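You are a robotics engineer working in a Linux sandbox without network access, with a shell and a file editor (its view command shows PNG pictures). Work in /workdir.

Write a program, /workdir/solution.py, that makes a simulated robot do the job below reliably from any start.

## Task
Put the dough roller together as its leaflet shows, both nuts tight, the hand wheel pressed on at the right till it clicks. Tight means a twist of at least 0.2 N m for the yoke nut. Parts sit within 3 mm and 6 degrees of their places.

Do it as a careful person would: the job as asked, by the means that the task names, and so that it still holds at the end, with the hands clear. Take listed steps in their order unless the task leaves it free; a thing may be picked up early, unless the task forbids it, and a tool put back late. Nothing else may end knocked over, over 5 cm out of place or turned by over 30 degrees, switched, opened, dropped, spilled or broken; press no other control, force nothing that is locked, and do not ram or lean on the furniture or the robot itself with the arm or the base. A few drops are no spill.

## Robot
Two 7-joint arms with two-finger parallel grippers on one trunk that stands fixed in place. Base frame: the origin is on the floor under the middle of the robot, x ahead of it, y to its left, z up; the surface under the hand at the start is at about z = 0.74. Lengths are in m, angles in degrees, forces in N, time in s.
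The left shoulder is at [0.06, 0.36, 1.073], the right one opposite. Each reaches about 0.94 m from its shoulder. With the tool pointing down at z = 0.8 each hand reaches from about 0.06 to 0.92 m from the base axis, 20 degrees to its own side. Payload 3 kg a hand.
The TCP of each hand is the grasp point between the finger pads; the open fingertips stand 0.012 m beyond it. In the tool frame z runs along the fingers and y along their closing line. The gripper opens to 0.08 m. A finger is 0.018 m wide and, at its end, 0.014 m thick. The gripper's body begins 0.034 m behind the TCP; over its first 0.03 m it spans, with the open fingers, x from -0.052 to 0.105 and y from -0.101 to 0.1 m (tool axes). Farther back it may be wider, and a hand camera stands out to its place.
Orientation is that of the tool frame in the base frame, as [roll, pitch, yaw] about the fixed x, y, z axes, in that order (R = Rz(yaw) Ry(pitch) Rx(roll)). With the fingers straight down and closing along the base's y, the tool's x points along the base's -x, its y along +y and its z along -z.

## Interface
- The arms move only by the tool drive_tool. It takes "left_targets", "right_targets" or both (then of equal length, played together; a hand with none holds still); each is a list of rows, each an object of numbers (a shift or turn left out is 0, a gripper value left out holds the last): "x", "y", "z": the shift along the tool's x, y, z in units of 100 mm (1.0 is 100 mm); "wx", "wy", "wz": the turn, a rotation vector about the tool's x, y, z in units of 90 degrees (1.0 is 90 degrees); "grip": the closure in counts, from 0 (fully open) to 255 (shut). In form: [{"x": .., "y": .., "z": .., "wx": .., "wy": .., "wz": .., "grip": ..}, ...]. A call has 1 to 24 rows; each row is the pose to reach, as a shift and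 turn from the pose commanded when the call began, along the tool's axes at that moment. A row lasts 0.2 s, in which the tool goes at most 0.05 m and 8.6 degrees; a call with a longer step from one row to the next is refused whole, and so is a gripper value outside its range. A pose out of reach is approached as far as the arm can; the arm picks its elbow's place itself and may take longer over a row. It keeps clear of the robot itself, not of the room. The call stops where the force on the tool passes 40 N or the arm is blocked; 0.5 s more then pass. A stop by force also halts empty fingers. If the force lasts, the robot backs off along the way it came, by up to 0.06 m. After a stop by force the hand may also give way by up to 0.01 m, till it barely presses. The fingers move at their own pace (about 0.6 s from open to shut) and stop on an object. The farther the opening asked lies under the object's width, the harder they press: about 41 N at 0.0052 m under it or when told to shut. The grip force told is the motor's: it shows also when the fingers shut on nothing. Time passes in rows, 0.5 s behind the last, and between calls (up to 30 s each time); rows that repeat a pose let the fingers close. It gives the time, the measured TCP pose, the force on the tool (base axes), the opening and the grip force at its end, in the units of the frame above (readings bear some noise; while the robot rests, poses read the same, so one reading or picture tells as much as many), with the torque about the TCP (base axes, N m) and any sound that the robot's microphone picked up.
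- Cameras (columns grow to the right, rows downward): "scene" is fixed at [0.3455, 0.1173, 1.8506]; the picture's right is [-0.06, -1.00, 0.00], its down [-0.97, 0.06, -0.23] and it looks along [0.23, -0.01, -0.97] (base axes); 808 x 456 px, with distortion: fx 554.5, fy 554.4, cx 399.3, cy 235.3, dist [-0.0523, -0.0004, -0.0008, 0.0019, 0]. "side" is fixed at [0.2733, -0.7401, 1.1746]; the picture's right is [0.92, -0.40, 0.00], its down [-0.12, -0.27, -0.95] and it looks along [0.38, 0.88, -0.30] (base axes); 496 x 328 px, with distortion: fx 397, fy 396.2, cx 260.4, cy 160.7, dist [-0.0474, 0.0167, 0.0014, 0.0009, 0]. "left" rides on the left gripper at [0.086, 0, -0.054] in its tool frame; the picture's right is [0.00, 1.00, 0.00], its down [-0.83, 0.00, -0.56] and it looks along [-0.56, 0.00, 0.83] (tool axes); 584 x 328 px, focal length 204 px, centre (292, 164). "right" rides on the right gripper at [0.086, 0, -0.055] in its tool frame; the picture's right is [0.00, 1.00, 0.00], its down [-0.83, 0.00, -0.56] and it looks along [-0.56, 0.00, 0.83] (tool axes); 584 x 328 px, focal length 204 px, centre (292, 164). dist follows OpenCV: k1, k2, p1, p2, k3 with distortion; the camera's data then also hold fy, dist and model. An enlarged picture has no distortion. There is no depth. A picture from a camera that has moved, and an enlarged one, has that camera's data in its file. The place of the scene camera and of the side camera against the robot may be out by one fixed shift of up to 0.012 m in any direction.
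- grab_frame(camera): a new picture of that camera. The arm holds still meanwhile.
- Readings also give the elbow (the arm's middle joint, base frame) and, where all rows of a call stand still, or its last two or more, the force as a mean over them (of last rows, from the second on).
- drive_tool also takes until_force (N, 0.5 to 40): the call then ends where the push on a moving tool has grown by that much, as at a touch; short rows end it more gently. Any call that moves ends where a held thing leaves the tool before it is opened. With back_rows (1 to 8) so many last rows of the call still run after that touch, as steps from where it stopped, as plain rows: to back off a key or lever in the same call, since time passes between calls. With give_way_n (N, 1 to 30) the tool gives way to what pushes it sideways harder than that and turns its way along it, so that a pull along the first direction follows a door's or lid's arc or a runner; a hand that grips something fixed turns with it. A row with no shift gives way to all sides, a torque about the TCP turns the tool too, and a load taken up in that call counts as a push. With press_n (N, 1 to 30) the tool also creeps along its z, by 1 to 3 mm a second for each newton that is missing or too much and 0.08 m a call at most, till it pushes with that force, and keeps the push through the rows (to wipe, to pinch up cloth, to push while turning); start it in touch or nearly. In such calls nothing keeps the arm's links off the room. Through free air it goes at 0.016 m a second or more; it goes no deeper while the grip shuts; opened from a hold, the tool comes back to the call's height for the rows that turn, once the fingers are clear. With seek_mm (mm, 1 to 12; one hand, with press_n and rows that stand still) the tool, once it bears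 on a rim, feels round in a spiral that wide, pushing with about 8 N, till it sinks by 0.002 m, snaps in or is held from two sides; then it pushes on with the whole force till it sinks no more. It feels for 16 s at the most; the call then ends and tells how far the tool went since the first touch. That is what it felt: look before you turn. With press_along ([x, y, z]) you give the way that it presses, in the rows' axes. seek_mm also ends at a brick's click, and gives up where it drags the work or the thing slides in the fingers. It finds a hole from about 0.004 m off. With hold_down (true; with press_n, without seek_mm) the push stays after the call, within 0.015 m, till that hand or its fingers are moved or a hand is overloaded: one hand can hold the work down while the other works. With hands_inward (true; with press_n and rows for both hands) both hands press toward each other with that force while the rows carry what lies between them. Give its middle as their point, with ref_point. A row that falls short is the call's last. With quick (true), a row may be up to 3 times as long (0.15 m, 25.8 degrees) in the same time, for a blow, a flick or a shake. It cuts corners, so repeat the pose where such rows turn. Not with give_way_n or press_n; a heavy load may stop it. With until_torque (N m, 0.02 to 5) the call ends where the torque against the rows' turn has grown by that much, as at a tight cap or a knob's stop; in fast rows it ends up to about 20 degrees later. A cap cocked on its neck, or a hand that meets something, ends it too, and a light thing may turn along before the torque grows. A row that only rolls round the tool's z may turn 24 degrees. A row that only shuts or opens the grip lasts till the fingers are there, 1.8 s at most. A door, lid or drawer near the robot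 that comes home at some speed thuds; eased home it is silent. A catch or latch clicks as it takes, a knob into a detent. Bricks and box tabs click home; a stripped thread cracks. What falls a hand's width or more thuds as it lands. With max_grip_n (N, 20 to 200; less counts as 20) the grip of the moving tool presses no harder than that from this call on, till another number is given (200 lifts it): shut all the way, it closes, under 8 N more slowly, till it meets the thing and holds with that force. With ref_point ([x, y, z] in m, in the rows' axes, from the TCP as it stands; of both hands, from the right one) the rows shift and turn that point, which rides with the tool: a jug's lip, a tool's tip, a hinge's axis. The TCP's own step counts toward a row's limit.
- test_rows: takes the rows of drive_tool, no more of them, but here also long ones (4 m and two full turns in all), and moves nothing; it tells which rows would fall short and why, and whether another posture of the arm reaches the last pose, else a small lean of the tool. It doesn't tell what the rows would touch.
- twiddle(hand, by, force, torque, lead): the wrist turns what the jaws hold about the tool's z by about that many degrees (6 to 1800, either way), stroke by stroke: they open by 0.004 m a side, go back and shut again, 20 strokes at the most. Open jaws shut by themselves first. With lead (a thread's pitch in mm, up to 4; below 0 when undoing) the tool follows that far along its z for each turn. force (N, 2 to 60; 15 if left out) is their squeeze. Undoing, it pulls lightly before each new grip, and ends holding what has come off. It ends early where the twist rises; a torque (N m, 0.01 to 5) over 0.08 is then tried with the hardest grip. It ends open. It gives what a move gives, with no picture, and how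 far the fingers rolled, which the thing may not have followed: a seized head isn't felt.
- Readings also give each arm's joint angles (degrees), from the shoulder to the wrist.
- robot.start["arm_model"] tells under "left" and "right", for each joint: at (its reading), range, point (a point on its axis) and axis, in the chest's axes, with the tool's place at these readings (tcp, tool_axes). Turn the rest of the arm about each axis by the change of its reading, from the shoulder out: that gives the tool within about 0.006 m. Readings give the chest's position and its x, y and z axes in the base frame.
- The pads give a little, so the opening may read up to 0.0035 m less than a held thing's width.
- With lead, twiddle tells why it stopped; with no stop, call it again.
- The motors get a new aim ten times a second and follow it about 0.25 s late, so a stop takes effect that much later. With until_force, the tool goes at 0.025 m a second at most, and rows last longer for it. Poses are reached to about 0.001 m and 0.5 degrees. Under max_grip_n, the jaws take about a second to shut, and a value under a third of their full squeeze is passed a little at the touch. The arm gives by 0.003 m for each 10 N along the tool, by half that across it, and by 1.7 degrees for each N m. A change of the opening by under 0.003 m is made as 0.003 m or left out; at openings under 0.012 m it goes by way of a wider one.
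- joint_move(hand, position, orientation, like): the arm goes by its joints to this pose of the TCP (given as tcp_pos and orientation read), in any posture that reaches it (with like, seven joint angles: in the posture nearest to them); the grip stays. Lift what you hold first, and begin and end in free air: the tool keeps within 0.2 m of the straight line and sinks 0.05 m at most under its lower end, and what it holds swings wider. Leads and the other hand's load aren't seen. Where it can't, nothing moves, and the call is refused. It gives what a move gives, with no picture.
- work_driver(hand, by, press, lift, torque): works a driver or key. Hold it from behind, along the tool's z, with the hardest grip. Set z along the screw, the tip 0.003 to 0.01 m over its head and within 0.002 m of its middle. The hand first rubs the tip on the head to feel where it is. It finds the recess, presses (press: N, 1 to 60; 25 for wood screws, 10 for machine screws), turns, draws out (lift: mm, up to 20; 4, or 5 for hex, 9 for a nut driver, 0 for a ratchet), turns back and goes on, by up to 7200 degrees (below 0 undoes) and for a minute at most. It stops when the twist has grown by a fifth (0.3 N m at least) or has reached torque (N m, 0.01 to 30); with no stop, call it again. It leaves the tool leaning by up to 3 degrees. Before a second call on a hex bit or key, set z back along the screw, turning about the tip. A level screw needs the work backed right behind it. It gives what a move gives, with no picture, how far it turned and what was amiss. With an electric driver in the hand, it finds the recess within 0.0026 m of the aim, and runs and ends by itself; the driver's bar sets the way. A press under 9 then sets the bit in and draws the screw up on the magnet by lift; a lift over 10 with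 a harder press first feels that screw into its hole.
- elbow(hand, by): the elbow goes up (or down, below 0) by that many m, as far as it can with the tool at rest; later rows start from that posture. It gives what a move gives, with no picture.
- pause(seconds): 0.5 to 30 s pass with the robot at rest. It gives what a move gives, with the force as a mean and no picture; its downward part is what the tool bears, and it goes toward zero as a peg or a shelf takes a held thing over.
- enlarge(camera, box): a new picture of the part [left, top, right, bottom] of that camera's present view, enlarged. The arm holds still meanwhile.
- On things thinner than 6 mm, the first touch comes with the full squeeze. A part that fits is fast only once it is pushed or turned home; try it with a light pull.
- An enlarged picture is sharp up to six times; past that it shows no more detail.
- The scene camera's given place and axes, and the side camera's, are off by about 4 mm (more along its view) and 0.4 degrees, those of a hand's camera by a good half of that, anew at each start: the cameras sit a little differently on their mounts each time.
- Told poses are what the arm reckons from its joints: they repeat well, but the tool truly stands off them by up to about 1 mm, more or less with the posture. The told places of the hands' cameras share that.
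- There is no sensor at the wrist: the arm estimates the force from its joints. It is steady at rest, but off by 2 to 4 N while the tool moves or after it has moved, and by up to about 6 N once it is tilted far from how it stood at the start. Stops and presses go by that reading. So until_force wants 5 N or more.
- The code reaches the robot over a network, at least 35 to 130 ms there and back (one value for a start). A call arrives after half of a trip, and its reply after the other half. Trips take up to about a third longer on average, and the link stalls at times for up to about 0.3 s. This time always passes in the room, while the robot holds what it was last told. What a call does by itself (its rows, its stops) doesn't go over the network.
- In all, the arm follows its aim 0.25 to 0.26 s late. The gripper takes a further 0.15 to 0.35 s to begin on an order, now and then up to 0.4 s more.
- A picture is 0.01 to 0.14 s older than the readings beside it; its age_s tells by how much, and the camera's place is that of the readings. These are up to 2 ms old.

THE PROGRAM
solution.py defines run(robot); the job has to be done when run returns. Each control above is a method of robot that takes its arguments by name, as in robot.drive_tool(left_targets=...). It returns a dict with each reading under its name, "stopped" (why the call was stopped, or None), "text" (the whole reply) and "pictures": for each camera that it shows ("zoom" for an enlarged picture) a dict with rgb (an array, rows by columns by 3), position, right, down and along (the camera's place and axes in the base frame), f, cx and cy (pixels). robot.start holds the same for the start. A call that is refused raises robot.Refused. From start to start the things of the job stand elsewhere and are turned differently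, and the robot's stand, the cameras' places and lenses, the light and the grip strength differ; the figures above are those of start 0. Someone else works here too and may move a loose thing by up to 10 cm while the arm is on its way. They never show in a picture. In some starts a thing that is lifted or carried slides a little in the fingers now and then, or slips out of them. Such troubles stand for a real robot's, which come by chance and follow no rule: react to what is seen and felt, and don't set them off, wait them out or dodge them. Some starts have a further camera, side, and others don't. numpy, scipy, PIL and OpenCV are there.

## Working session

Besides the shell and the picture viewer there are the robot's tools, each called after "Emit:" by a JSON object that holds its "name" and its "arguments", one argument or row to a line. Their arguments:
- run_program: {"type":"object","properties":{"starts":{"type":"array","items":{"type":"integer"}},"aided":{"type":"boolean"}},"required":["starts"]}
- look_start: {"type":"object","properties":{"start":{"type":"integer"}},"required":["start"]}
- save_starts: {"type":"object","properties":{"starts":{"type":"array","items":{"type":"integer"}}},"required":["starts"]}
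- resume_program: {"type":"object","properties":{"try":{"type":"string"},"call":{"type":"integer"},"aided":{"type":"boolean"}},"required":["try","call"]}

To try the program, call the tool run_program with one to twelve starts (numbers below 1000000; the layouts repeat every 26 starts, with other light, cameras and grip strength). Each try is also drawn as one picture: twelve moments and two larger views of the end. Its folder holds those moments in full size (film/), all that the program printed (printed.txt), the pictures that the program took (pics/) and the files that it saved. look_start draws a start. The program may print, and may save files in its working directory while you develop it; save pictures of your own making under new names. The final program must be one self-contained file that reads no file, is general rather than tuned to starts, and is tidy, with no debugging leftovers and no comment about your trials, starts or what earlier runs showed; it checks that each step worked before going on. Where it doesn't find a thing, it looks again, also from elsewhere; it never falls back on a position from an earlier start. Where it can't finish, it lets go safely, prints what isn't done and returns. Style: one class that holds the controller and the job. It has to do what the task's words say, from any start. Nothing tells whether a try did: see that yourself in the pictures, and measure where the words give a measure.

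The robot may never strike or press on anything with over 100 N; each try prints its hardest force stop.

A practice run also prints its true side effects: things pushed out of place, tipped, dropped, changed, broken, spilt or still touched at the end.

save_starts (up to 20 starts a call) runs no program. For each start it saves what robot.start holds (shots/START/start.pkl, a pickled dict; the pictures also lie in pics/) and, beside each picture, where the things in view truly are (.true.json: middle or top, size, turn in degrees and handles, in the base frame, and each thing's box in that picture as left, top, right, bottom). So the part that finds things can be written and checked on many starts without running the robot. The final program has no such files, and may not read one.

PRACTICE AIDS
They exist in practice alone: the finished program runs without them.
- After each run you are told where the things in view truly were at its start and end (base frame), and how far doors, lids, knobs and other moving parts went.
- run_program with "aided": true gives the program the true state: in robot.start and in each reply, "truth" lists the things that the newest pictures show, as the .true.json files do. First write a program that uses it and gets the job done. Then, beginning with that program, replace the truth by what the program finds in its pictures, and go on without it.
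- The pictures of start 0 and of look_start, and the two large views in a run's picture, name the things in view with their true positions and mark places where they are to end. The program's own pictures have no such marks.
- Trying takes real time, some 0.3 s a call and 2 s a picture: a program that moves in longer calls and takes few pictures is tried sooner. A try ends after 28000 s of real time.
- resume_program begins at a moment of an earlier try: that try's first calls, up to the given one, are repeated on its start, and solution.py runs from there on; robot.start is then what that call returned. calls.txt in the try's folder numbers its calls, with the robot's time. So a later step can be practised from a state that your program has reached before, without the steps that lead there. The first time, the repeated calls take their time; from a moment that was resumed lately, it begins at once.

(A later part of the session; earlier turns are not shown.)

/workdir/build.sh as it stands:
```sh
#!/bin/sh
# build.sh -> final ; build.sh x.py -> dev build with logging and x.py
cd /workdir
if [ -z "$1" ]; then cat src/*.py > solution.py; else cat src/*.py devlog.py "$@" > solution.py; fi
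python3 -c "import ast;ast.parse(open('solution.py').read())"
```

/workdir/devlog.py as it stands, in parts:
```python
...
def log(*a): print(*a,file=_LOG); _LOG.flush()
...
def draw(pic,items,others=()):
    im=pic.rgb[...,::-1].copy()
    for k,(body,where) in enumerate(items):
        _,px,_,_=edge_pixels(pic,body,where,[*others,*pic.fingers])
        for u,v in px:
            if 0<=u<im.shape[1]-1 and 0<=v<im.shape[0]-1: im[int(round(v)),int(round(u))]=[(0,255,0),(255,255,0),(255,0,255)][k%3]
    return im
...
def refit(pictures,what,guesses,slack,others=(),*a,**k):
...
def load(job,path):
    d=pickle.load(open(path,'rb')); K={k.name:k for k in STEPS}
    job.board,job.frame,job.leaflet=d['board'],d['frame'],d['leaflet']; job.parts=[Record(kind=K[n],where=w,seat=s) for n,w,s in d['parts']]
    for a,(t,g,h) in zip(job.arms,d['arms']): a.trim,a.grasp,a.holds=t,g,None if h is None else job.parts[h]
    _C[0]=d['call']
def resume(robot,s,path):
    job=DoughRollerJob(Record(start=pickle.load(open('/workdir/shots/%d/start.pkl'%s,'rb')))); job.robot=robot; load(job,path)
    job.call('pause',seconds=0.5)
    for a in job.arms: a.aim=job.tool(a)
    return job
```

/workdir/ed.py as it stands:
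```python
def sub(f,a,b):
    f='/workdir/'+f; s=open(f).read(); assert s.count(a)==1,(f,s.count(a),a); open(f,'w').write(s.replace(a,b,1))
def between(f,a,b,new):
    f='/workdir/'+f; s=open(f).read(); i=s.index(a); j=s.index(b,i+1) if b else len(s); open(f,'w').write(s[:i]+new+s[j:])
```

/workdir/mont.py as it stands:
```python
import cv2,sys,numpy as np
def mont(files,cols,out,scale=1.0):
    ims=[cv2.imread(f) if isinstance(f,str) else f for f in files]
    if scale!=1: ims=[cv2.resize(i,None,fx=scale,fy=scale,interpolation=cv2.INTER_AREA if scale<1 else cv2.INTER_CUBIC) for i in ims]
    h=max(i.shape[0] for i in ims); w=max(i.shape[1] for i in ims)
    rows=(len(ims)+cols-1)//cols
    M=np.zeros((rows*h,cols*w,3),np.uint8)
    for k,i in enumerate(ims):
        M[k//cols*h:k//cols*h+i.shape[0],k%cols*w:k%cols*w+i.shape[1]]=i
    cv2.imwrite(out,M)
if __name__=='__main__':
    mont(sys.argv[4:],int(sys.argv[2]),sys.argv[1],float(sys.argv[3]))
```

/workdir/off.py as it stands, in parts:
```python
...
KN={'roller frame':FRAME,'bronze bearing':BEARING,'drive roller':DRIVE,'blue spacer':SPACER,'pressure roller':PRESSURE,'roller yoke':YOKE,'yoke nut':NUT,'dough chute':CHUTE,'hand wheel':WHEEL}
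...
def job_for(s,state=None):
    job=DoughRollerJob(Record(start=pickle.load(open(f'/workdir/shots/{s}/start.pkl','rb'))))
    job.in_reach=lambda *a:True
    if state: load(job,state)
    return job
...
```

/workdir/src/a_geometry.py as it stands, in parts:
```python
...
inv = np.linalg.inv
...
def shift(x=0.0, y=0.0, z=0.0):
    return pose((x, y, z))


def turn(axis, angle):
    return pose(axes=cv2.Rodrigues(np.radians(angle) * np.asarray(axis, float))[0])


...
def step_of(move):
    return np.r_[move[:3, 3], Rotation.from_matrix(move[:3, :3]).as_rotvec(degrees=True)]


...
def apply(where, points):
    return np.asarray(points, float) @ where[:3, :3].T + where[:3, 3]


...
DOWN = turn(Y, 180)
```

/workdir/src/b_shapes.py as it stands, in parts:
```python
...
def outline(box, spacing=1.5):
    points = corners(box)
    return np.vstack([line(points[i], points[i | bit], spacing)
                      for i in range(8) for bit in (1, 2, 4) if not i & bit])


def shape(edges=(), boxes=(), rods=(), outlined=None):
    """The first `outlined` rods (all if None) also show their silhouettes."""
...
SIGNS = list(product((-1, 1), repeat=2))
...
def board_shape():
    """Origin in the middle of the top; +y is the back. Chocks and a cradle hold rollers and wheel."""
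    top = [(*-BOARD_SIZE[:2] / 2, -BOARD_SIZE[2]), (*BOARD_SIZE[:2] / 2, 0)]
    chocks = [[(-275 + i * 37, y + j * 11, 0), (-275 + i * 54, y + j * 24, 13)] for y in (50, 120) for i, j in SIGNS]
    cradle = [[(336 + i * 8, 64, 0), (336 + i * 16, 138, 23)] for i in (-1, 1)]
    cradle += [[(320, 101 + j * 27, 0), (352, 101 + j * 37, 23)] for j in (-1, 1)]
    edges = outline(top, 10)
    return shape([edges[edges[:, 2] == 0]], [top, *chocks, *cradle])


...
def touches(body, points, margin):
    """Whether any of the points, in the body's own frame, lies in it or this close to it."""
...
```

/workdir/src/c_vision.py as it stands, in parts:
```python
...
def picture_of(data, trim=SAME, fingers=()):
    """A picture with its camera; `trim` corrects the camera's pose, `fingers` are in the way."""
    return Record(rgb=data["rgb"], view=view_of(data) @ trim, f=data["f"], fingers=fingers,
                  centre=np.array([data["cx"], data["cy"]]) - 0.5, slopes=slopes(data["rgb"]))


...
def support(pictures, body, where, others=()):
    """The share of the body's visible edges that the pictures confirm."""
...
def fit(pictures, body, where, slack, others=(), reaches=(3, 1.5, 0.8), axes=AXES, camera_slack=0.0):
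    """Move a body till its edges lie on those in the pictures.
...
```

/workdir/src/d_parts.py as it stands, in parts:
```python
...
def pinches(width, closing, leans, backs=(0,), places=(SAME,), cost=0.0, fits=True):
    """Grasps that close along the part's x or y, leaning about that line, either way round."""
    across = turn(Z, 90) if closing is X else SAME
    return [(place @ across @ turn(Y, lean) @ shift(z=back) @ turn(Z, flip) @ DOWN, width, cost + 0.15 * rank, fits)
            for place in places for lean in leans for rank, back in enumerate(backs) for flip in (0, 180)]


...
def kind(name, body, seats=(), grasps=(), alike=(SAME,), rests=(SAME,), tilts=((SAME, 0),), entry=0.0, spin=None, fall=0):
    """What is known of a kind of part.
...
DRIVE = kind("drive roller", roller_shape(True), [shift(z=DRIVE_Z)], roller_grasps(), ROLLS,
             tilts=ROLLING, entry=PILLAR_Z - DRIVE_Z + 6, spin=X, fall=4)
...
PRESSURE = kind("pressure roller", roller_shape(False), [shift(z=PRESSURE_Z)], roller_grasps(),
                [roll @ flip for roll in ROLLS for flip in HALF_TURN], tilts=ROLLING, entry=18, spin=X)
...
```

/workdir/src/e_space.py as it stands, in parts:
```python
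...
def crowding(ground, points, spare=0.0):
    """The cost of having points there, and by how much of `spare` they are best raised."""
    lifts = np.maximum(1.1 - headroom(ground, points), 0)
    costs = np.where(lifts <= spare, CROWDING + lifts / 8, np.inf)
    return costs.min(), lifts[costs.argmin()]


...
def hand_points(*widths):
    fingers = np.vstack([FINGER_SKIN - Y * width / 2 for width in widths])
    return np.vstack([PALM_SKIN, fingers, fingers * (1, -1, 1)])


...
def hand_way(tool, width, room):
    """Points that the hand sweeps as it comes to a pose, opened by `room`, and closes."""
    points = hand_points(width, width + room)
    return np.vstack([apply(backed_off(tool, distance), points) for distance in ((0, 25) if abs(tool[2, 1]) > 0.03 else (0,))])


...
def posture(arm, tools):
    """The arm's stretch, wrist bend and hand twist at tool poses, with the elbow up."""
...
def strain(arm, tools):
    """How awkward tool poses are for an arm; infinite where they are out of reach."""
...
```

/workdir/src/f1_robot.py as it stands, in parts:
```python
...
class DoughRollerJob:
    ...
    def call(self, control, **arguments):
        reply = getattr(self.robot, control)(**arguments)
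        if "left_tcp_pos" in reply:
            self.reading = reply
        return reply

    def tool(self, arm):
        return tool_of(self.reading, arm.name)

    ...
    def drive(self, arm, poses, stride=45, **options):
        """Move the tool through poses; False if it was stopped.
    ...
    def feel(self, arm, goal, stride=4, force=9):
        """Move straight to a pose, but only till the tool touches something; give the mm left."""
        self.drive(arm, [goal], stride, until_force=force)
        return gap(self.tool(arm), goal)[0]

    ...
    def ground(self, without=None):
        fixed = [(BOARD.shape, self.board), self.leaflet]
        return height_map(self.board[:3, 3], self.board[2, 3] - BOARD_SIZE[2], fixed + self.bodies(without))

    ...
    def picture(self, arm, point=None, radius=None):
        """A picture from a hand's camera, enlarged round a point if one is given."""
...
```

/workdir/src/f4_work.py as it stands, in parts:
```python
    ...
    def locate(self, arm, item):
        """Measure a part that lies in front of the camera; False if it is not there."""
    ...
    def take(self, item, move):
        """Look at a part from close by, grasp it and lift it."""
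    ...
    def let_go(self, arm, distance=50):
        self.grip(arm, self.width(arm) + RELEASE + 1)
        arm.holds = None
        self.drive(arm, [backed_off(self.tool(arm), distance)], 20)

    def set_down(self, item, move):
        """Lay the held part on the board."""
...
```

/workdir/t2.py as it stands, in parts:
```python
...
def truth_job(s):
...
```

Emit:
{"name": "resume_program", "arguments": {
  "try": "012_start2",
  "call": 331
}}

```text
start 2: the program ran to its end; ended at 819 s after 13 calls; force stops 0; side effects: sheeter wheel is still touched; picture: runs/014_start2/film.png
truly, at the start (base frame, m): roller frame middle [0.531, 0.069, 0.818], turned -3.0 degrees; drive roller middle [0.665, 0.336, 0.772], turned 0.0 degrees; pressure roller middle [0.595, 0.345, 0.772], turned 0.0 degrees; bronze bearing middle [0.616, 0.196, 0.763], turned 28.0 degrees; blue spacer middle [0.523, 0.403, 0.77], turned -27.0 degrees; roller yoke middle [0.553, -0.271, 0.758], turned 132.0 degrees; dough chute middle [0.413, 0.24, 0.759], turned 85.0 degrees; bronze bearing middle [0.415, 0.439, 0.763], turned 0.0 degrees; blue spacer middle [0.396, 0.013, 0.77], turned -137.0 degrees; roller yoke middle [0.47, -0.262, 0.758], turned -44.0 degrees; dough chute middle [0.389, -0.202, 0.759], turned -92.0 degrees; yoke nut middle [0.518, -0.091, 0.759], turned 103.0 degrees; yoke nut middle [0.493, -0.18, 0.759], turned 111.0 degrees; hand wheel middle [0.646, -0.276, 0.792], turned 180.0 degrees; dough roller board middle [0.545, 0.07, 0.755], turned -90.0 degrees; roast peanut dish middle [0.852, -0.109, 1.389], turned -90.0 degrees
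truly, at the end (base frame, m): roller frame middle [0.531, 0.069, 0.818], turned -3.0 degrees; drive roller middle [0.538, 0.068, 0.819], turned -92.0 degrees; pressure roller middle [0.529, 0.068, 0.855], turned 87.0 degrees; blue spacer middle [0.606, 0.064, 0.838], turned -4.0 degrees; roller yoke middle [0.456, 0.073, 0.869], turned -3.0 degrees; dough chute middle [0.528, 0.021, 0.837], turned 177.0 degrees; bronze bearing middle [0.455, 0.073, 0.808], turned 177.0 degrees; blue spacer middle [0.455, 0.073, 0.838], turned -3.0 degrees; roller yoke middle [0.606, 0.065, 0.869], turned 176.0 degrees; dough chute middle [0.534, 0.117, 0.837], turned -3.0 degrees; yoke nut middle [0.457, 0.092, 0.882], turned 55.0 degrees; yoke nut middle [0.607, 0.084, 0.882], turned 9.0 degrees; hand wheel middle [0.64, 0.062, 0.82], turned 85.0 degrees; dough roller board middle [0.545, 0.07, 0.755], turned -90.0 degrees; dough roller leaflet middle [0.863, 0.035, 0.873], turned -88.0 degrees
```

```bash
cd /workdir; cat runs/014_start2/log.txt | cut -c1-250
```

```text
      . 332 pause {'seconds': 0.5} (662.5 90.1 840.3 | -164.0 9.0 -0.4) F [2.2, -0.1, -0.1] T [0.06, 0.15, 0.1] w 10.9
0 (661.1 90.3 840.1 | -164.0 9.0 -0.4) [ 2.1 -0.1  0.2] None ['stopped', 'text', 'time', 'pictures']
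1 (660.0 90.0 840.1 | -164.0 9.0 -0.4) [ 2.6 -0.4  0.5] None ['stopped', 'text', 'time', 'pictures']
2 (658.6 90.1 840.1 | -163.9 9.0 -0.4) [ 3.6 -0.8  1.1] None ['stopped', 'text', 'time', 'pictures']
3 (658.4 90.0 840.2 | -163.9 8.9 -0.5) [6.6 0.6 0.5] None ['stopped', 'text', 'time', 'pictures']
4 (658.1 90.1 840.5 | -163.9 8.8 -0.4) [10.4  0.5 -0.9] None ['stopped', 'text', 'time', 'pictures']
5 (657.5 90.2 840.9 | -163.8 8.7 -0.3) [13.1  1.4 -1.4] None ['stopped', 'text', 'time', 'pictures']
6 (656.8 90.2 841.5 | -163.8 8.4 -0.3) [15.5  2.  -1.4] None ['stopped', 'text', 'time', 'pictures']
      ! 340 drive_tool right None heard: snap
7 (656.4 89.8 842.6 | -163.7 8.5 -0.6) [19.9  4.  -0.2] None ['stopped', 'text', 'time', 'heard', 'pictures']
8 (656.3 89.8 842.7 | -163.7 8.4 -0.6) [22.3  4.1 -0.2] None ['stopped', 'text', 'time', 'pictures']
9 (656.1 89.7 843.0 | -163.7 8.2 -0.7) [25.9  5.9 -0.7] None ['stopped', 'text', 'time', 'pictures']
> sight #342 t818 right (101.8 0.0 66.7 | 30.0 0.0 0.0)
    fit001 hand wheel 0.53 (631.1 62.7 819.7 | 29.9 -0.5 -3.6) d [-0.42 -0.36 -0.42 -0.39 -0.02 -0.22] n1
    fit002 frame 0.59 (530.0 69.3 751.5 | 0.1 0.0 -3.0) d [-0.8   0.17  0.06  0.03  0.01  0.21] n1
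< sight True cpu 0.2
wheel in frame (101.3 -1.2 68.3 | 29.8 -0.5 -0.7)
```

```bash
cd /workdir; cat > x4.py <<'E'
def snap(job,arm,name,pt=None,r=60):
    cv2.imwrite(name+'.jpg',job.picture(arm,job.tool(arm)[:3,3] if pt is None else pt,r).rgb[...,::-1])
def run(robot):
    job=resume(robot,2,'/workdir/runs/011_start2/state074.pkl'); arm=job.arms[0]
    item=[p for p in job.parts if p.kind is DRIVE][0]
    for x,back,w in ((40,6,36),(52,6,36),(73,-2,12)):
        g=pinches(w,Y,(0,),(back,),[shift(x)])
        g=min((t[0] for t in g),key=lambda t:strain(arm,item.where@t))
        move=Record(arm=arm,grasp=g,width=w,opening=w+12)
        ok=job.take(item,move); log(ok)
        if not ok: continue
        for k in range(2):
            job.call('pause',seconds=2)
            held=job.tool(arm)@inv(arm.grasp)
            pic=job.picture(arm,held[:3,3],120)
            s,w2=refit([pic],DRIVE,[job.tool(arm)@turn(Y,a)@inv(arm.grasp) for a in range(-20,21,4)],[2,2,2,3,3,3])
            log('droop',step_of(inv(held)@w2))
            if k==0:
                job.drive(arm,[shift(z=60)@arm.aim,shift(-100,0,60)@arm.aim,shift(z=60)@arm.aim,arm.aim])
        if x==40: snap(job,arm,'chock',apply(job.board,(-230,120,5)),35)
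        job.feel(arm,shift(z=-30)@arm.aim,3); job.let_go(arm,70); job.locate(arm,item)
    g=min((t[0] for t in pinches(36,Y,(0,),(2,))),key=lambda t:strain(arm,item.where@t))
    move=Record(arm=arm,grasp=g,width=36,opening=48)
    if job.take(item,move):
        snap(job,arm,'chock2',apply(job.board,(-230,120,5)),35);snap(job,arm,'chock3',apply(job.board,(-320,120,5)),35)
        move.goal=move.lying=job.board@shift(-150,-10,18)@turn(Z,90)
        log([ (p.kind.name,(inv(job.board)@p.where)[:2,3]) for p in job.parts])
        move.goal=move.lying=job.board@shift(170,120,18)
        job.set_down(item,move)
        for k in range(3): job.call('pause',seconds=4); job.locate(arm,item)
E
./build.sh x4.py
```

```text
(no output)
```

Emit:
{"name": "resume_program", "arguments": {
  "try": "011_start2",
  "call": 74
}}

```text
start 2: the program crashed; ended at 189 s after 67 calls; force stops 0; side effects: sheeter drive is still touched; picture: runs/015_start2/film.png
truly, at the start (base frame, m): roller frame middle [0.531, 0.069, 0.818], turned -3.0 degrees; drive roller middle [0.665, 0.336, 0.772], turned 0.0 degrees; pressure roller middle [0.595, 0.345, 0.772], turned 0.0 degrees; bronze bearing middle [0.616, 0.196, 0.763], turned 28.0 degrees; blue spacer middle [0.523, 0.403, 0.77], turned -27.0 degrees; roller yoke middle [0.553, -0.271, 0.758], turned 132.0 degrees; dough chute middle [0.413, 0.24, 0.759], turned 85.0 degrees; bronze bearing middle [0.415, 0.439, 0.763], turned 0.0 degrees; blue spacer middle [0.396, 0.013, 0.77], turned -137.0 degrees; roller yoke middle [0.47, -0.262, 0.758], turned -44.0 degrees; dough chute middle [0.389, -0.202, 0.759], turned -92.0 degrees; yoke nut middle [0.518, -0.091, 0.759], turned 103.0 degrees; yoke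 nut middle [0.493, -0.18, 0.759], turned 111.0 degrees; hand wheel middle [0.646, -0.276, 0.792], turned 180.0 degrees; dough roller board middle [0.545, 0.07, 0.755], turned -90.0 degrees; roast peanut dish middle [0.852, -0.109, 1.389], turned -90.0 degrees
truly, at the end (base frame, m): roller frame middle [0.531, 0.069, 0.818], turned -3.0 degrees; drive roller middle [0.665, 0.335, 0.801], turned 1.0 degrees; pressure roller middle [0.595, 0.345, 0.772], turned 0.0 degrees; bronze bearing middle [0.605, 0.065, 0.808], turned -3.0 degrees; blue spacer middle [0.523, 0.403, 0.77], turned -27.0 degrees; roller yoke middle [0.553, -0.271, 0.758], turned 132.0 degrees; dough chute middle [0.413, 0.24, 0.759], turned 85.0 degrees; bronze bearing middle [0.456, 0.074, 0.808], turned 177.0 degrees; blue spacer middle [0.396, 0.013, 0.77], turned -137.0 degrees; roller yoke middle [0.47, -0.262, 0.758], turned -44.0 degrees; dough chute middle [0.389, -0.202, 0.759], turned -91.0 degrees; yoke nut middle [0.518, -0.091, 0.759], turned 103.0 degrees; yoke nut middle [0.493, -0.18, 0.759], turned 111.0 degrees; hand wheel middle [0.646, -0.276, 0.792], turned 180.0 degrees; dough roller board middle [0.545, 0.07, 0.755], turned -90.0 degrees; dough roller leaflet middle [0.863, 0.035, 0.873], turned -88.0 degrees
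Traceback (most recent call last):
  File "solution.py", line 1244, in run
    job.set_down(item,move)
    ~~~~~~~~~~~~^^^^^^^^^^^
  File "solution.py", line 1181, in g
    if entry: log(' '*_D[0]+'> %s #%d t%.0f'%(name,_C[0],self.reading['time']),*map(_short,a))
              ~~~^^^^^^^^^^^^^^^^^^^^^^^^^^^^^^^^^^^^^^^^^^^^^^^^^^^^^^^^^^^^^^^^^^^^^^^^^^^^^
  File "solution.py", line 1170, in _short
    if hasattr(x,'goal'): return '<move %s cost %.1f lift %.1f open %.0f grasp %s seat %s>'%(x.arm.name,x.cost,x.lift,x.opening,brief(x.grasp),brief(x.goal) if x.seat is None else 'S'+brief(x.seat))
                                                                                                        ^^^^^^
AttributeError: 'types.SimpleNamespace' object has no attribute 'cost'
```

```bash
cd /workdir; grep "droop\|fit\|feel\|take" runs/015_start2/log.txt | cut -c1-170; python3 mont.py v/m.png 3 0.9 runs/015_start2/chock*.jpg runs/015_start2/fit00{3,7}.jpg runs/015_start2/fit011.jpg
```

```text
> take #75 t108 <drive roller (665.0 345.0 772.0 | 0.0 0.0 -90.0)> rec
    fit001 drive roller 0.63 (663.4 347.5 771.9 | -0.0 0.0 -89.8) d [-2.5  -1.58 -0.12 -0.    0.04  0.2 ] n3
      feel left 0.9 [-0.1  -0.81  0.36]
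< take True cpu 0.2
    fit002 drive roller 0.74 (664.4 347.5 801.9 | 0.0 -0.0 -90.0) d [ 0.71  0.29 14.14 -0.12 20.16 -0.22] n11
droop [ 0.2   0.34  0.44 -0.    0.16 -0.3 ]
    fit003 drive roller 0.75 (664.6 347.2 802.0 | -0.0 0.1 -90.1) d [ 0.76  0.06 13.85 -0.12 20.06 -0.21] n11
droop [ 0.35  0.11  0.19 -0.    0.06 -0.29]
      feel left 0.4 [ 0.14  0.29 -0.29]
    fit004 drive roller 0.67 (663.9 346.6 771.8 | -0.0 0.1 -89.9) d [ 0.89  0.43 -0.09  0.    0.01 -0.11] n3
> take #94 t133 <drive roller (663.9 346.6 771.8 | -0.0 0.1 -89.9)> rec
    fit005 drive roller 0.69 (663.5 347.0 771.7 | -0.0 0.1 -89.9) d [-0.44 -0.35 -0.09 -0.    0.03  0.01] n3
      feel left 0.4 [ 0.11 -0.35  0.23]
< take True cpu 0.2
    fit006 drive roller 0.75 (663.5 346.1 802.7 | -0.3 0.6 -90.1) d [ 2.08  0.06 18.85  0.06 20.35 -0.25] n11
droop [ 0.68  0.1   1.02  0.    0.35 -0.29]
    fit007 drive roller 0.75 (663.7 345.9 802.8 | -0.3 0.5 -90.1) d [ 2.02  0.07 18.82  0.05 20.27 -0.24] n11
droop [ 0.63  0.1   0.97 -0.    0.27 -0.28]
      feel left 0.7 [-0.34  0.58 -0.05]
    fit008 drive roller 0.68 (663.8 345.8 771.6 | -0.0 0.1 -89.9) d [ 1.22  0.34 -0.09  0.    0.01  0.05] n3
> take #112 t156 <drive roller (663.8 345.8 771.6 | -0.0 0.1 -89.9)> rec
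    fit009 drive roller 0.59 (663.7 345.8 771.5 | 0.0 0.1 -89.8) d [ 0.03 -0.2  -0.11  0.    0.04  0.03] n3
      feel left 0.5 [ 0.   -0.49  0.23]
< take True cpu 0.2
    fit010 drive roller 0.82 (663.2 346.4 801.5 | 0.2 -0.5 -89.8) d [ 4.72 -0.2  24.59 -0.05 19.41 -0.09] n11
droop [-0.3  -0.26 -0.2   0.   -0.59 -0.06]
    fit011 drive roller 0.77 (663.8 346.5 795.6 | 0.2 -4.1 -89.8) d [ 2.36  0.01 19.93 -0.04 15.73 -0.07] n11
droop [-0.92 -0.05 -5.39  0.01 -4.27 -0.04]
      feel left 1.6 [-0.52  0.5  -1.38]
    fit012 drive roller 0.58 (663.8 346.9 771.4 | 0.0 0.2 -89.7) d [-1.1   0.15 -0.1  -0.    0.04  0.17] n3
> take #130 t178 <drive roller (663.8 346.9 771.4 | 0.0 0.2 -89.7)> rec
    fit013 drive roller 0.59 (663.8 346.0 771.3 | -0.0 0.1 -90.1) d [ 0.86 -0.02 -0.11 -0.   -0.09 -0.4 ] n3
      feel left 1.1 [ 0.29 -0.04  1.09]
< take True cpu 0.2
```

View /workdir/v/m.png

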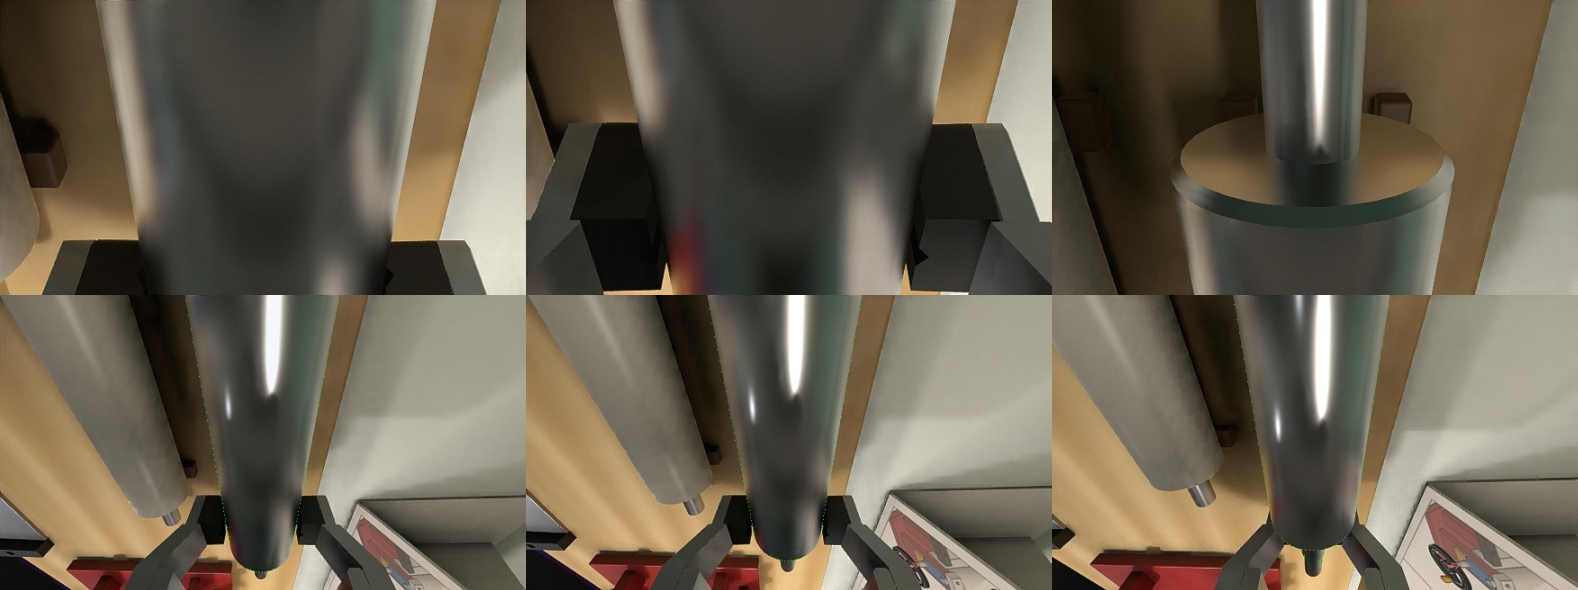

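```bash
cd /workdir; ls runs/011_start2/pics | head -50 | tr '\n' ' '; ls runs/012_start2/pics; cat dev.py | head -30
```

```text
000_left.json 000_left.png 000_right.json 000_right.png 000_scene.json 000_scene.png 000_side.json 000_side.png 005_zoom.json 005_zoom.png 010_zoom.json 010_zoom.png 013_zoom.json 013_zoom.png 018_zoom.json 018_zoom.png 023_zoom.json 023_zoom.png 028_zoom.json 028_zoom.png 032_zoom.json 032_zoom.png 037_zoom.json 037_zoom.png 046_zoom.json 046_zoom.png 055_zoom.json 055_zoom.png 056_left.json 056_left.png 064_zoom.json 064_zoom.png 071_zoom.json 071_zoom.png 082_zoom.json 082_zoom.png 083_left.json 083_left.png 090_zoom.json 090_zoom.png 096_zoom.json 096_zoom.png 105_zoom.json 105_zoom.png 106_left.json 106_left.png 113_zoom.json 113_zoom.png 119_zoom.json 119_zoom.png 352_zoom.json
352_zoom.png
359_zoom.json
359_zoom.png
366_zoom.json
366_zoom.png
369_zoom.json
369_zoom.png
370_right.json
370_right.png
374_zoom.json
374_zoom.png
377_zoom.json
377_zoom.png
378_right.json
378_right.png
381_zoom.json
381_zoom.png
382_right.json
382_right.png
385_zoom.json
385_zoom.png
386_right.json
386_right.png
387_zoom.json
387_zoom.png
import glob,pickle,time,json,sys
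for _f in sorted(glob.glob('/workdir/src/[a-e]*_*.py')): exec(compile(open(_f).read(),_f,'exec'))
from mont import mont
np.set_printoptions(precision=2,suppress=True,linewidth=200)
def mkpic(d,trim=SAME):
    view=pose(np.array(d['position'])*1000,np.array([d['right'],d['down'],d['along']]).T)
    u,_,vt=np.linalg.svd(view[:3,:3]); view[:3,:3]=u@vt
    fingers=[]
    if 'tool' in d: fingers=[(finger_shape(d['width']*1000),pose(d['tool'][0]*1000,d['tool'][1]))]
    return Record(rgb=d['rgb'],view=view@trim,f=d['f'],centre=np.array([d['cx'],d['cy']])-0.5,slopes=slopes(d['rgb']),fingers=fingers)
def draw(pic,items,scale=1,others=()):
    im=cv2.resize(pic.rgb[...,::-1],None,fx=scale,fy=scale,interpolation=cv2.INTER_CUBIC).copy()
    for k,(body,where) in enumerate(items):
        _,px,_,_=edge_pixels(pic,body,where,[*others,*pic.fingers])
        for u,v in (px+0.5)*scale-0.5:
            if 0<=u<im.shape[1]-1 and 0<=v<im.shape[0]-1: im[int(round(v)),int(round(u))]=[(0,255,0),(255,255,0),(255,0,255)][k%3]
    return im
KN={'roller frame':FRAME,'bronze bearing':BEARING,'drive roller':DRIVE,'blue spacer':SPACER,'pressure roller':PRESSURE,'roller yoke':YOKE,'yoke nut':NUT,'dough chute':CHUTE,'hand wheel':WHEEL}
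def brief(T):
    return '(%.1f %.1f %.1f | %s)'%(*T[:3,3],' '.join('%.1f'%a for a in Rotation.from_matrix(T[:3,:3]).as_euler('xyz',degrees=True)))
```

```bash
cd /workdir; cat > t6.py <<'E'
from off import *
job=job_for(2,'runs/011_start2/state310.pkl')
def ld(p,trim):
    d=json.load(open(p+'.json')); d['rgb']=cv2.imread(p+'.png')[...,::-1].copy(); return picture_of(d,trim)
ims=[]
for n in ('370_right','378_right'):
    pic=ld('runs/012_start2/pics/'+n,job.arms[1].trim)
    ims.append(pic)
pic=ld('runs/012_start2/pics/374_zoom',job.arms[1].trim)
for w,h,y0 in ((8,10,13),):
    ch=[[(-275+i*41,y+j*y0,0),(-275+i*49,y+j*(y0+w),h)] for y in (50,120) for i,j in SIGNS]
    sh=shape([outline(np.sort(np.array(b,float),axis=0),0.7) for b in ch],ch)
    for p in (pic,):
        where=fit([p],sh,job.board,[3,3,0,0,0,0.3],reaches=(4,2,1))
        print(step_of(inv(job.board)@where))
        big=Record(rgb=cv2.resize(p.rgb,None,fx=5,fy=5,interpolation=cv2.INTER_CUBIC),view=p.view,f=p.f*5,centre=(p.centre+.5)*5-.5,fingers=[])
        im=draw(big,[(sh,where)]); cv2.imwrite('v/m.png',im[:750,:900])
E
python3 t6.py
```

```text
[-3.06  0.1   0.    0.    0.   -0.34]
```

View /workdir/v/m.png

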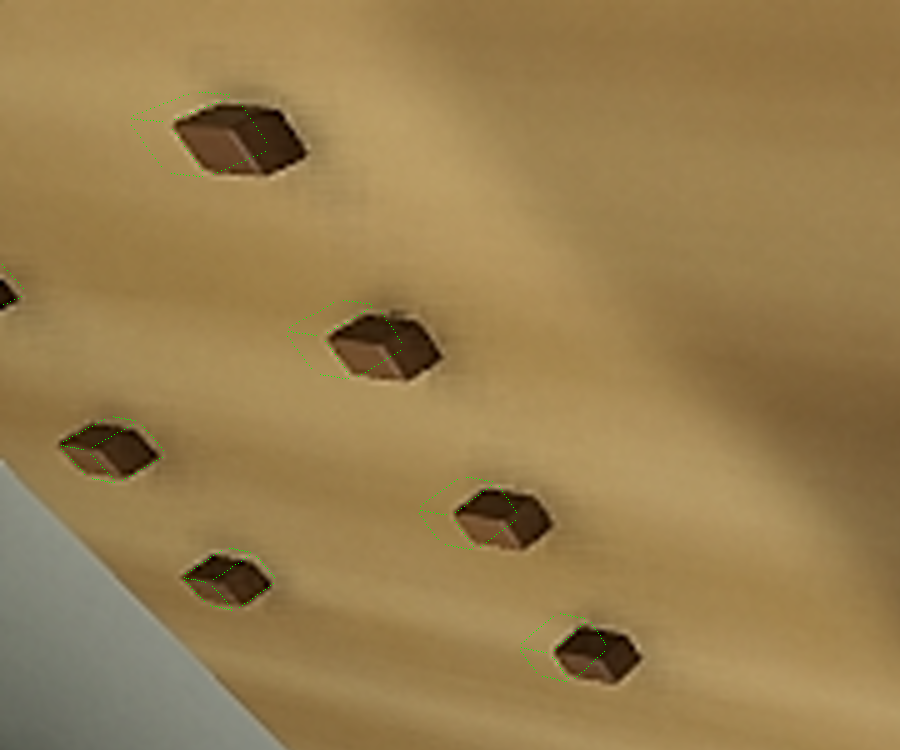

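```bash
cd /workdir; cat >> t6.py <<'E'
res=[]
for lx,ly,h in product((6,8,10),(4,5,6,7),(7,8,9,10)):
    b=[(-lx/2,-ly/2,0),(lx/2,ly/2,h)]; sh=shape([outline(np.array(b,float),0.4)],[b]); tot=0; ps=[]
    for x,y in [(-228,137),(-228,103),(-228,67),(-228,33),(-323,67),(-323,33)]:
        w=fit([pic],sh,job.board@shift(x,y),[4,4,0,0,0,0],reaches=(5,3,2,1)); tot+=support([pic],sh,w); ps.append((inv(job.board)@w)[:2,3])
    res.append((tot/6,lx,ly,h,np.round(ps,1).tolist()))
for r in sorted(res)[::-1][:4]: print(r)
E
python3 t6.py
```

```text
[-3.06  0.1   0.    0.    0.   -0.34]
(np.float64(0.7484597931661074), 10, 7, 8, [[-225.9, 137.7], [-225.8, 103.1], [-225.8, 67.5], [-225.8, 33.0], [-326.4, 67.5], [-326.4, 32.9]])
(np.float64(0.7448730460572558), 10, 7, 7, [[-226.6, 137.4], [-226.7, 102.6], [-226.7, 66.8], [-226.9, 32.1], [-328.0, 66.8], [-328.1, 32.1]])
(np.float64(0.6714655564670892), 10, 6, 8, [[-226.7, 138.0], [-225.7, 103.2], [-225.6, 67.6], [-225.7, 33.1], [-326.3, 67.6], [-326.4, 33.1]])
(np.float64(0.6606621305444627), 8, 7, 7, [[-225.1, 137.4], [-225.0, 102.6], [-225.0, 66.9], [-225.1, 32.2], [-326.6, 67.0], [-326.9, 32.3]])
```

```bash
cd /workdir; python3 - <<'E'
from ed import *
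sub('src/b_shapes.py',"[(-275 + i * 37, y + j * 11, 0), (-275 + i * 54, y + j * 24, 13)]","[(-275 + i * 44, y + j * 13, 0), (-275 + i * 57, y + j * 22, 8)]")
E
cat > t7.py <<'E'
from t2 import *
for s in map(int,sys.argv[1:]):
    job=truth_job(s); item=[p for p in job.parts if p.kind is DRIVE][0]
    print('layout',s,[(p.kind.name[:4],*(inv(job.board)@p.where)[:2,3].round().astype(int).tolist()) for p in job.parts if (inv(job.board)@p.where)[0,3]<0])
    for label,parts in (('all',job.parts),('nopress',[p for p in job.parts if p.kind is not PRESSURE])):
      job.parts=parts; ground=job.ground(item)
      for x in (24,34,44,53,73,80,99):
        w=36 if x<62 else 12 if x<90 else 10
        G=[(lean,roll,back,flip,shift(x)@turn(X,roll)@turn(Y,lean)@shift(z=back)@turn(Z,flip)@DOWN) for lean in range(-20,61,5) for roll in range(-36,37,3) for back in (-2,2,5,8) for flip in (0,180)]
        T=item.where@np.array([g[4] for g in G]); best=None
        for arm in job.arms:
            st,bend,tw=posture(arm,T); ok=(st<735)&(tw>arm.twists[0]+8)&(tw<arm.twists[1]-8)&(bend>12)
            for i in sorted(np.flatnonzero(ok),key=lambda i:st[i]):
                if best and st[i]>best[0]: break
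                if np.isfinite(crowding(ground,hand_way(T[i],w,6))[0]) and not touches(DRIVE.shape,apply(G[i][4],hand_points(w+4)),1.0): best=(round(st[i]),arm.name,G[i][:4],round(bend[i])); break
        print('  ',label,x,best)
E
timeout 580 python3 t7.py 1 7 4
```

```text
layout 1 [('driv', -275, 120), ('pres', -275, 50), ('bear', -63, -98), ('spac', -318, -18), ('chut', -289, -103), ('bear', -129, -118)]
   all 24 None
   all 34 None
   all 44 None
   all 53 (728, 'left', (15, 15, 8, 0), 60)
   all 73 (698, 'left', (25, 24, 8, 180), 35)
   all 80 (692, 'left', (20, 27, 8, 0), 30)
   all 99 (685, 'left', (20, 27, 8, 0), 29)
   nopress 24 (724, 'left', (35, 18, 8, 0), 51)
   nopress 34 (720, 'left', (35, 18, 8, 0), 51)
   nopress 44 None
   nopress 53 (728, 'left', (15, 15, 8, 0), 60)
   nopress 73 (695, 'left', (20, 27, 8, 0), 31)
   nopress 80 (692, 'left', (20, 27, 8, 0), 30)
   nopress 99 (685, 'left', (20, 27, 8, 0), 29)
layout 7 [('driv', -275, 120), ('pres', -275, 50), ('bear', -122, -108), ('chut', -230, -115), ('bear', -391, -42)]
   all 24 (724, 'left', (10, 15, 8, 0), 62)
   all 34 (716, 'left', (25, 12, 8, 0), 56)
   all 44 (720, 'left', (25, 9, 8, 180), 64)
   all 53 (708, 'left', (15, 15, 8, 0), 51)
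   all 73 (677, 'left', (20, 27, 8, 0), 27)
   all 80 (674, 'left', (20, 27, 8, 0), 27)
   all 99 (666, 'left', (10, 30, 8, 0), 24)
   nopress 24 (706, 'left', (35, 18, 8, 0), 44)
   nopress 34 (703, 'left', (35, 18, 8, 0), 44)
   nopress 44 (720, 'left', (25, 9, 8, 180), 64)
   nopress 53 (708, 'left', (15, 15, 8, 0), 51)
   nopress 73 (676, 'left', (10, 30, 8, 0), 26)
   nopress 80 (673, 'left', (10, 30, 8, 0), 26)
   nopress 99 (666, 'left', (10, 30, 8, 0), 24)
layout 4 [('driv', -275, 120), ('pres', -275, 50), ('bear', -60, -115), ('spac', -429, -80), ('chut', -230, -115), ('bear', -331, -115), ('spac', -188, -1)]
   all 24 None
   all 34 None
   all 44 None
   all 53 (735, 'left', (15, 12, 8, 0), 64)
   all 73 (722, 'left', (35, 9, 8, 0), 62)
   all 80 (714, 'left', (40, 12, 8, 0), 54)
   all 99 (688, 'left', (30, 24, 8, 0), 34)
   nopress 24 (730, 'left', (20, 18, 8, 0), 54)
   nopress 34 (734, 'left', (30, 12, 5, 0), 58)
   nopress 44 None
   nopress 53 (735, 'left', (15, 12, 8, 0), 64)
   nopress 73 (722, 'left', (35, 9, 8, 0), 62)
   nopress 80 (714, 'left', (40, 12, 8, 0), 54)
   nopress 99 (688, 'left', (30, 24, 8, 0), 34)
```

```bash
cd /workdir; cat > t4.py <<'E'
from t2 import *
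for s in range(13):
    job=truth_job(s); b=inv(job.board); seen={}
    for f in glob.glob(f'shots/{s}/pics/*.true.json'):
        for t in json.load(open(f))['things']: seen[(t['name'],tuple(t['centre']))]=t
    print(s,[(t['name'],apply(b,np.array(t['centre'])*1000).round().astype(int).tolist()) for t in seen.values() if t['name'] not in KN and 'board' not in t['name']], list(job.reading['pictures']))
E
python3 t4.py; python3 mont.py v/m.png 4 0.8 shots/{0,1,2,3,4,5,6,7,8,9,10,11,12}/pics/000_side.png 2>&1 | tail -1; ls shots/*/pics/*side.png
```

```text
0 [] ['scene', 'right', 'left', 'side']
1 [('dough roller leaflet', [63, 312, 121])] ['scene', 'right', 'left', 'side']
2 [('roast peanut dish', [179, 307, 637])] ['scene', 'right', 'left', 'side']
3 [] ['scene', 'right', 'left', 'side']
4 [] ['scene', 'right', 'left', 'side']
5 [('dough roller leaflet', [-12, 278, 121])] ['scene', 'right', 'left', 'side']
6 [] ['scene', 'right', 'left', 'side']
7 [('roast peanut dish', [179, 307, 637])] ['scene', 'right', 'left', 'side']
8 [] ['scene', 'right', 'left', 'side']
9 [] ['scene', 'right', 'left', 'side']
10 [('dough roller leaflet', [-11, 319, 121])] ['scene', 'right', 'left', 'side']
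11 [] ['scene', 'right', 'left', 'side']
12 [] ['scene', 'right', 'left', 'side']
shots/0/pics/000_side.png
shots/1/pics/000_side.png
shots/10/pics/000_side.png
shots/11/pics/000_side.png
shots/12/pics/000_side.png
shots/2/pics/000_side.png
shots/3/pics/000_side.png
shots/4/pics/000_side.png
shots/5/pics/000_side.png
shots/6/pics/000_side.png
shots/7/pics/000_side.png
shots/8/pics/000_side.png
shots/9/pics/000_side.png
```

View /workdir/v/m.png

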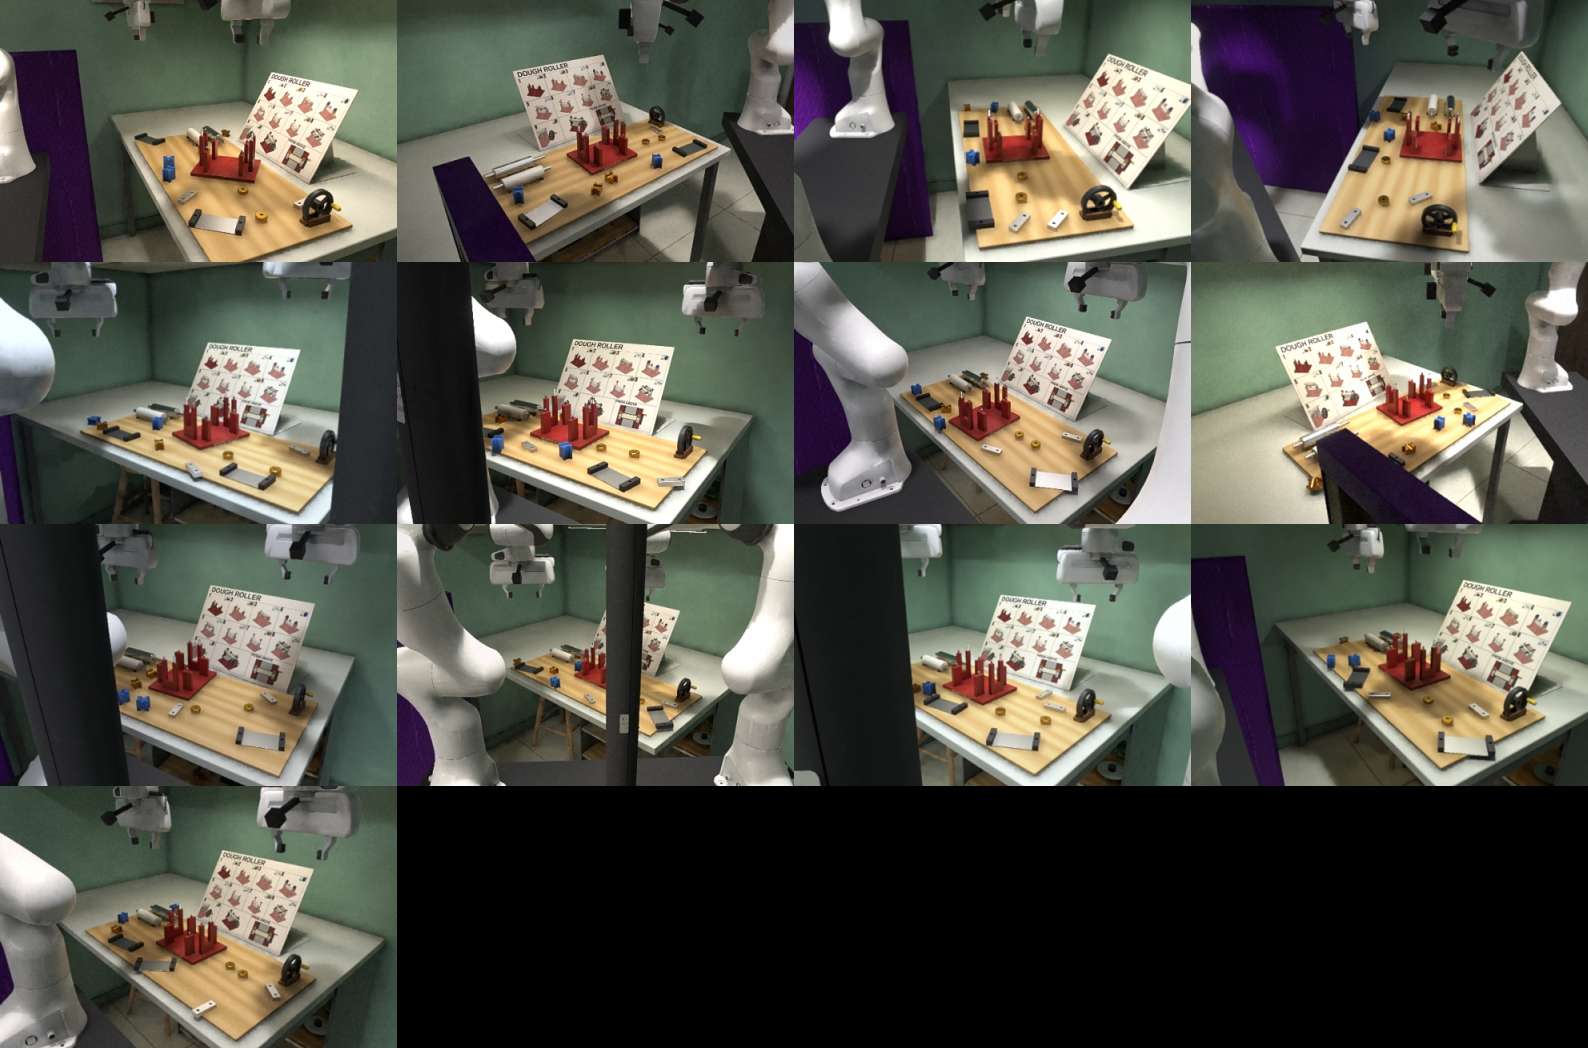

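```bash
cd /workdir; python3 - <<'E'
import pickle,cv2
from mont import mont
ims=[pickle.load(open(f'shots/{s}/start.pkl','rb'))['pictures']['scene'] for s in range(13)]
print([(i['rgb'].shape[:2],round(i['f']),[round(v,2) for v in i['position']]) for i in ims]); print(ims[0].keys())
mont([i['rgb'][...,::-1] for i in ims[1:]],3,'v/m.png',0.66)
E
```

```text
[((456, 808), 554, [np.float64(0.35), np.float64(0.12), np.float64(1.85)]), ((456, 808), 555, [np.float64(0.93), np.float64(0.04), np.float64(1.78)]), ((456, 808), 600, [np.float64(0.17), np.float64(-0.29), np.float64(2.12)]), ((456, 808), 600, [np.float64(0.49), np.float64(0.26), np.float64(2.14)]), ((456, 808), 500, [np.float64(0.62), np.float64(0.39), np.float64(1.85)]), ((456, 808), 444, [np.float64(0.46), np.float64(0.24), np.float64(1.85)]), ((456, 808), 600, [np.float64(0.09), np.float64(0.64), np.float64(2.16)]), ((456, 808), 519, [np.float64(0.9), np.float64(0.04), np.float64(1.81)]), ((456, 808), 548, [np.float64(0.62), np.float64(0.37), np.float64(1.82)]), ((456, 808), 424, [np.float64(0.67), np.float64(0.41), np.float64(1.83)]), ((456, 808), 572, [np.float64(0.68), np.float64(-0.04), np.float64(1.85)]), ((456, 808), 600, [np.float64(0.24), np.float64(0.21), np.float64(2.18)]), ((456, 808), 481, [np.float64(0.62), np.float64(0.32), np.float64(1.85)])]
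dict_keys(['position', 'right', 'down', 'along', 'f', 'cx', 'cy', 'fy', 'dist', 'model', 'age_s', 'rgb'])
```

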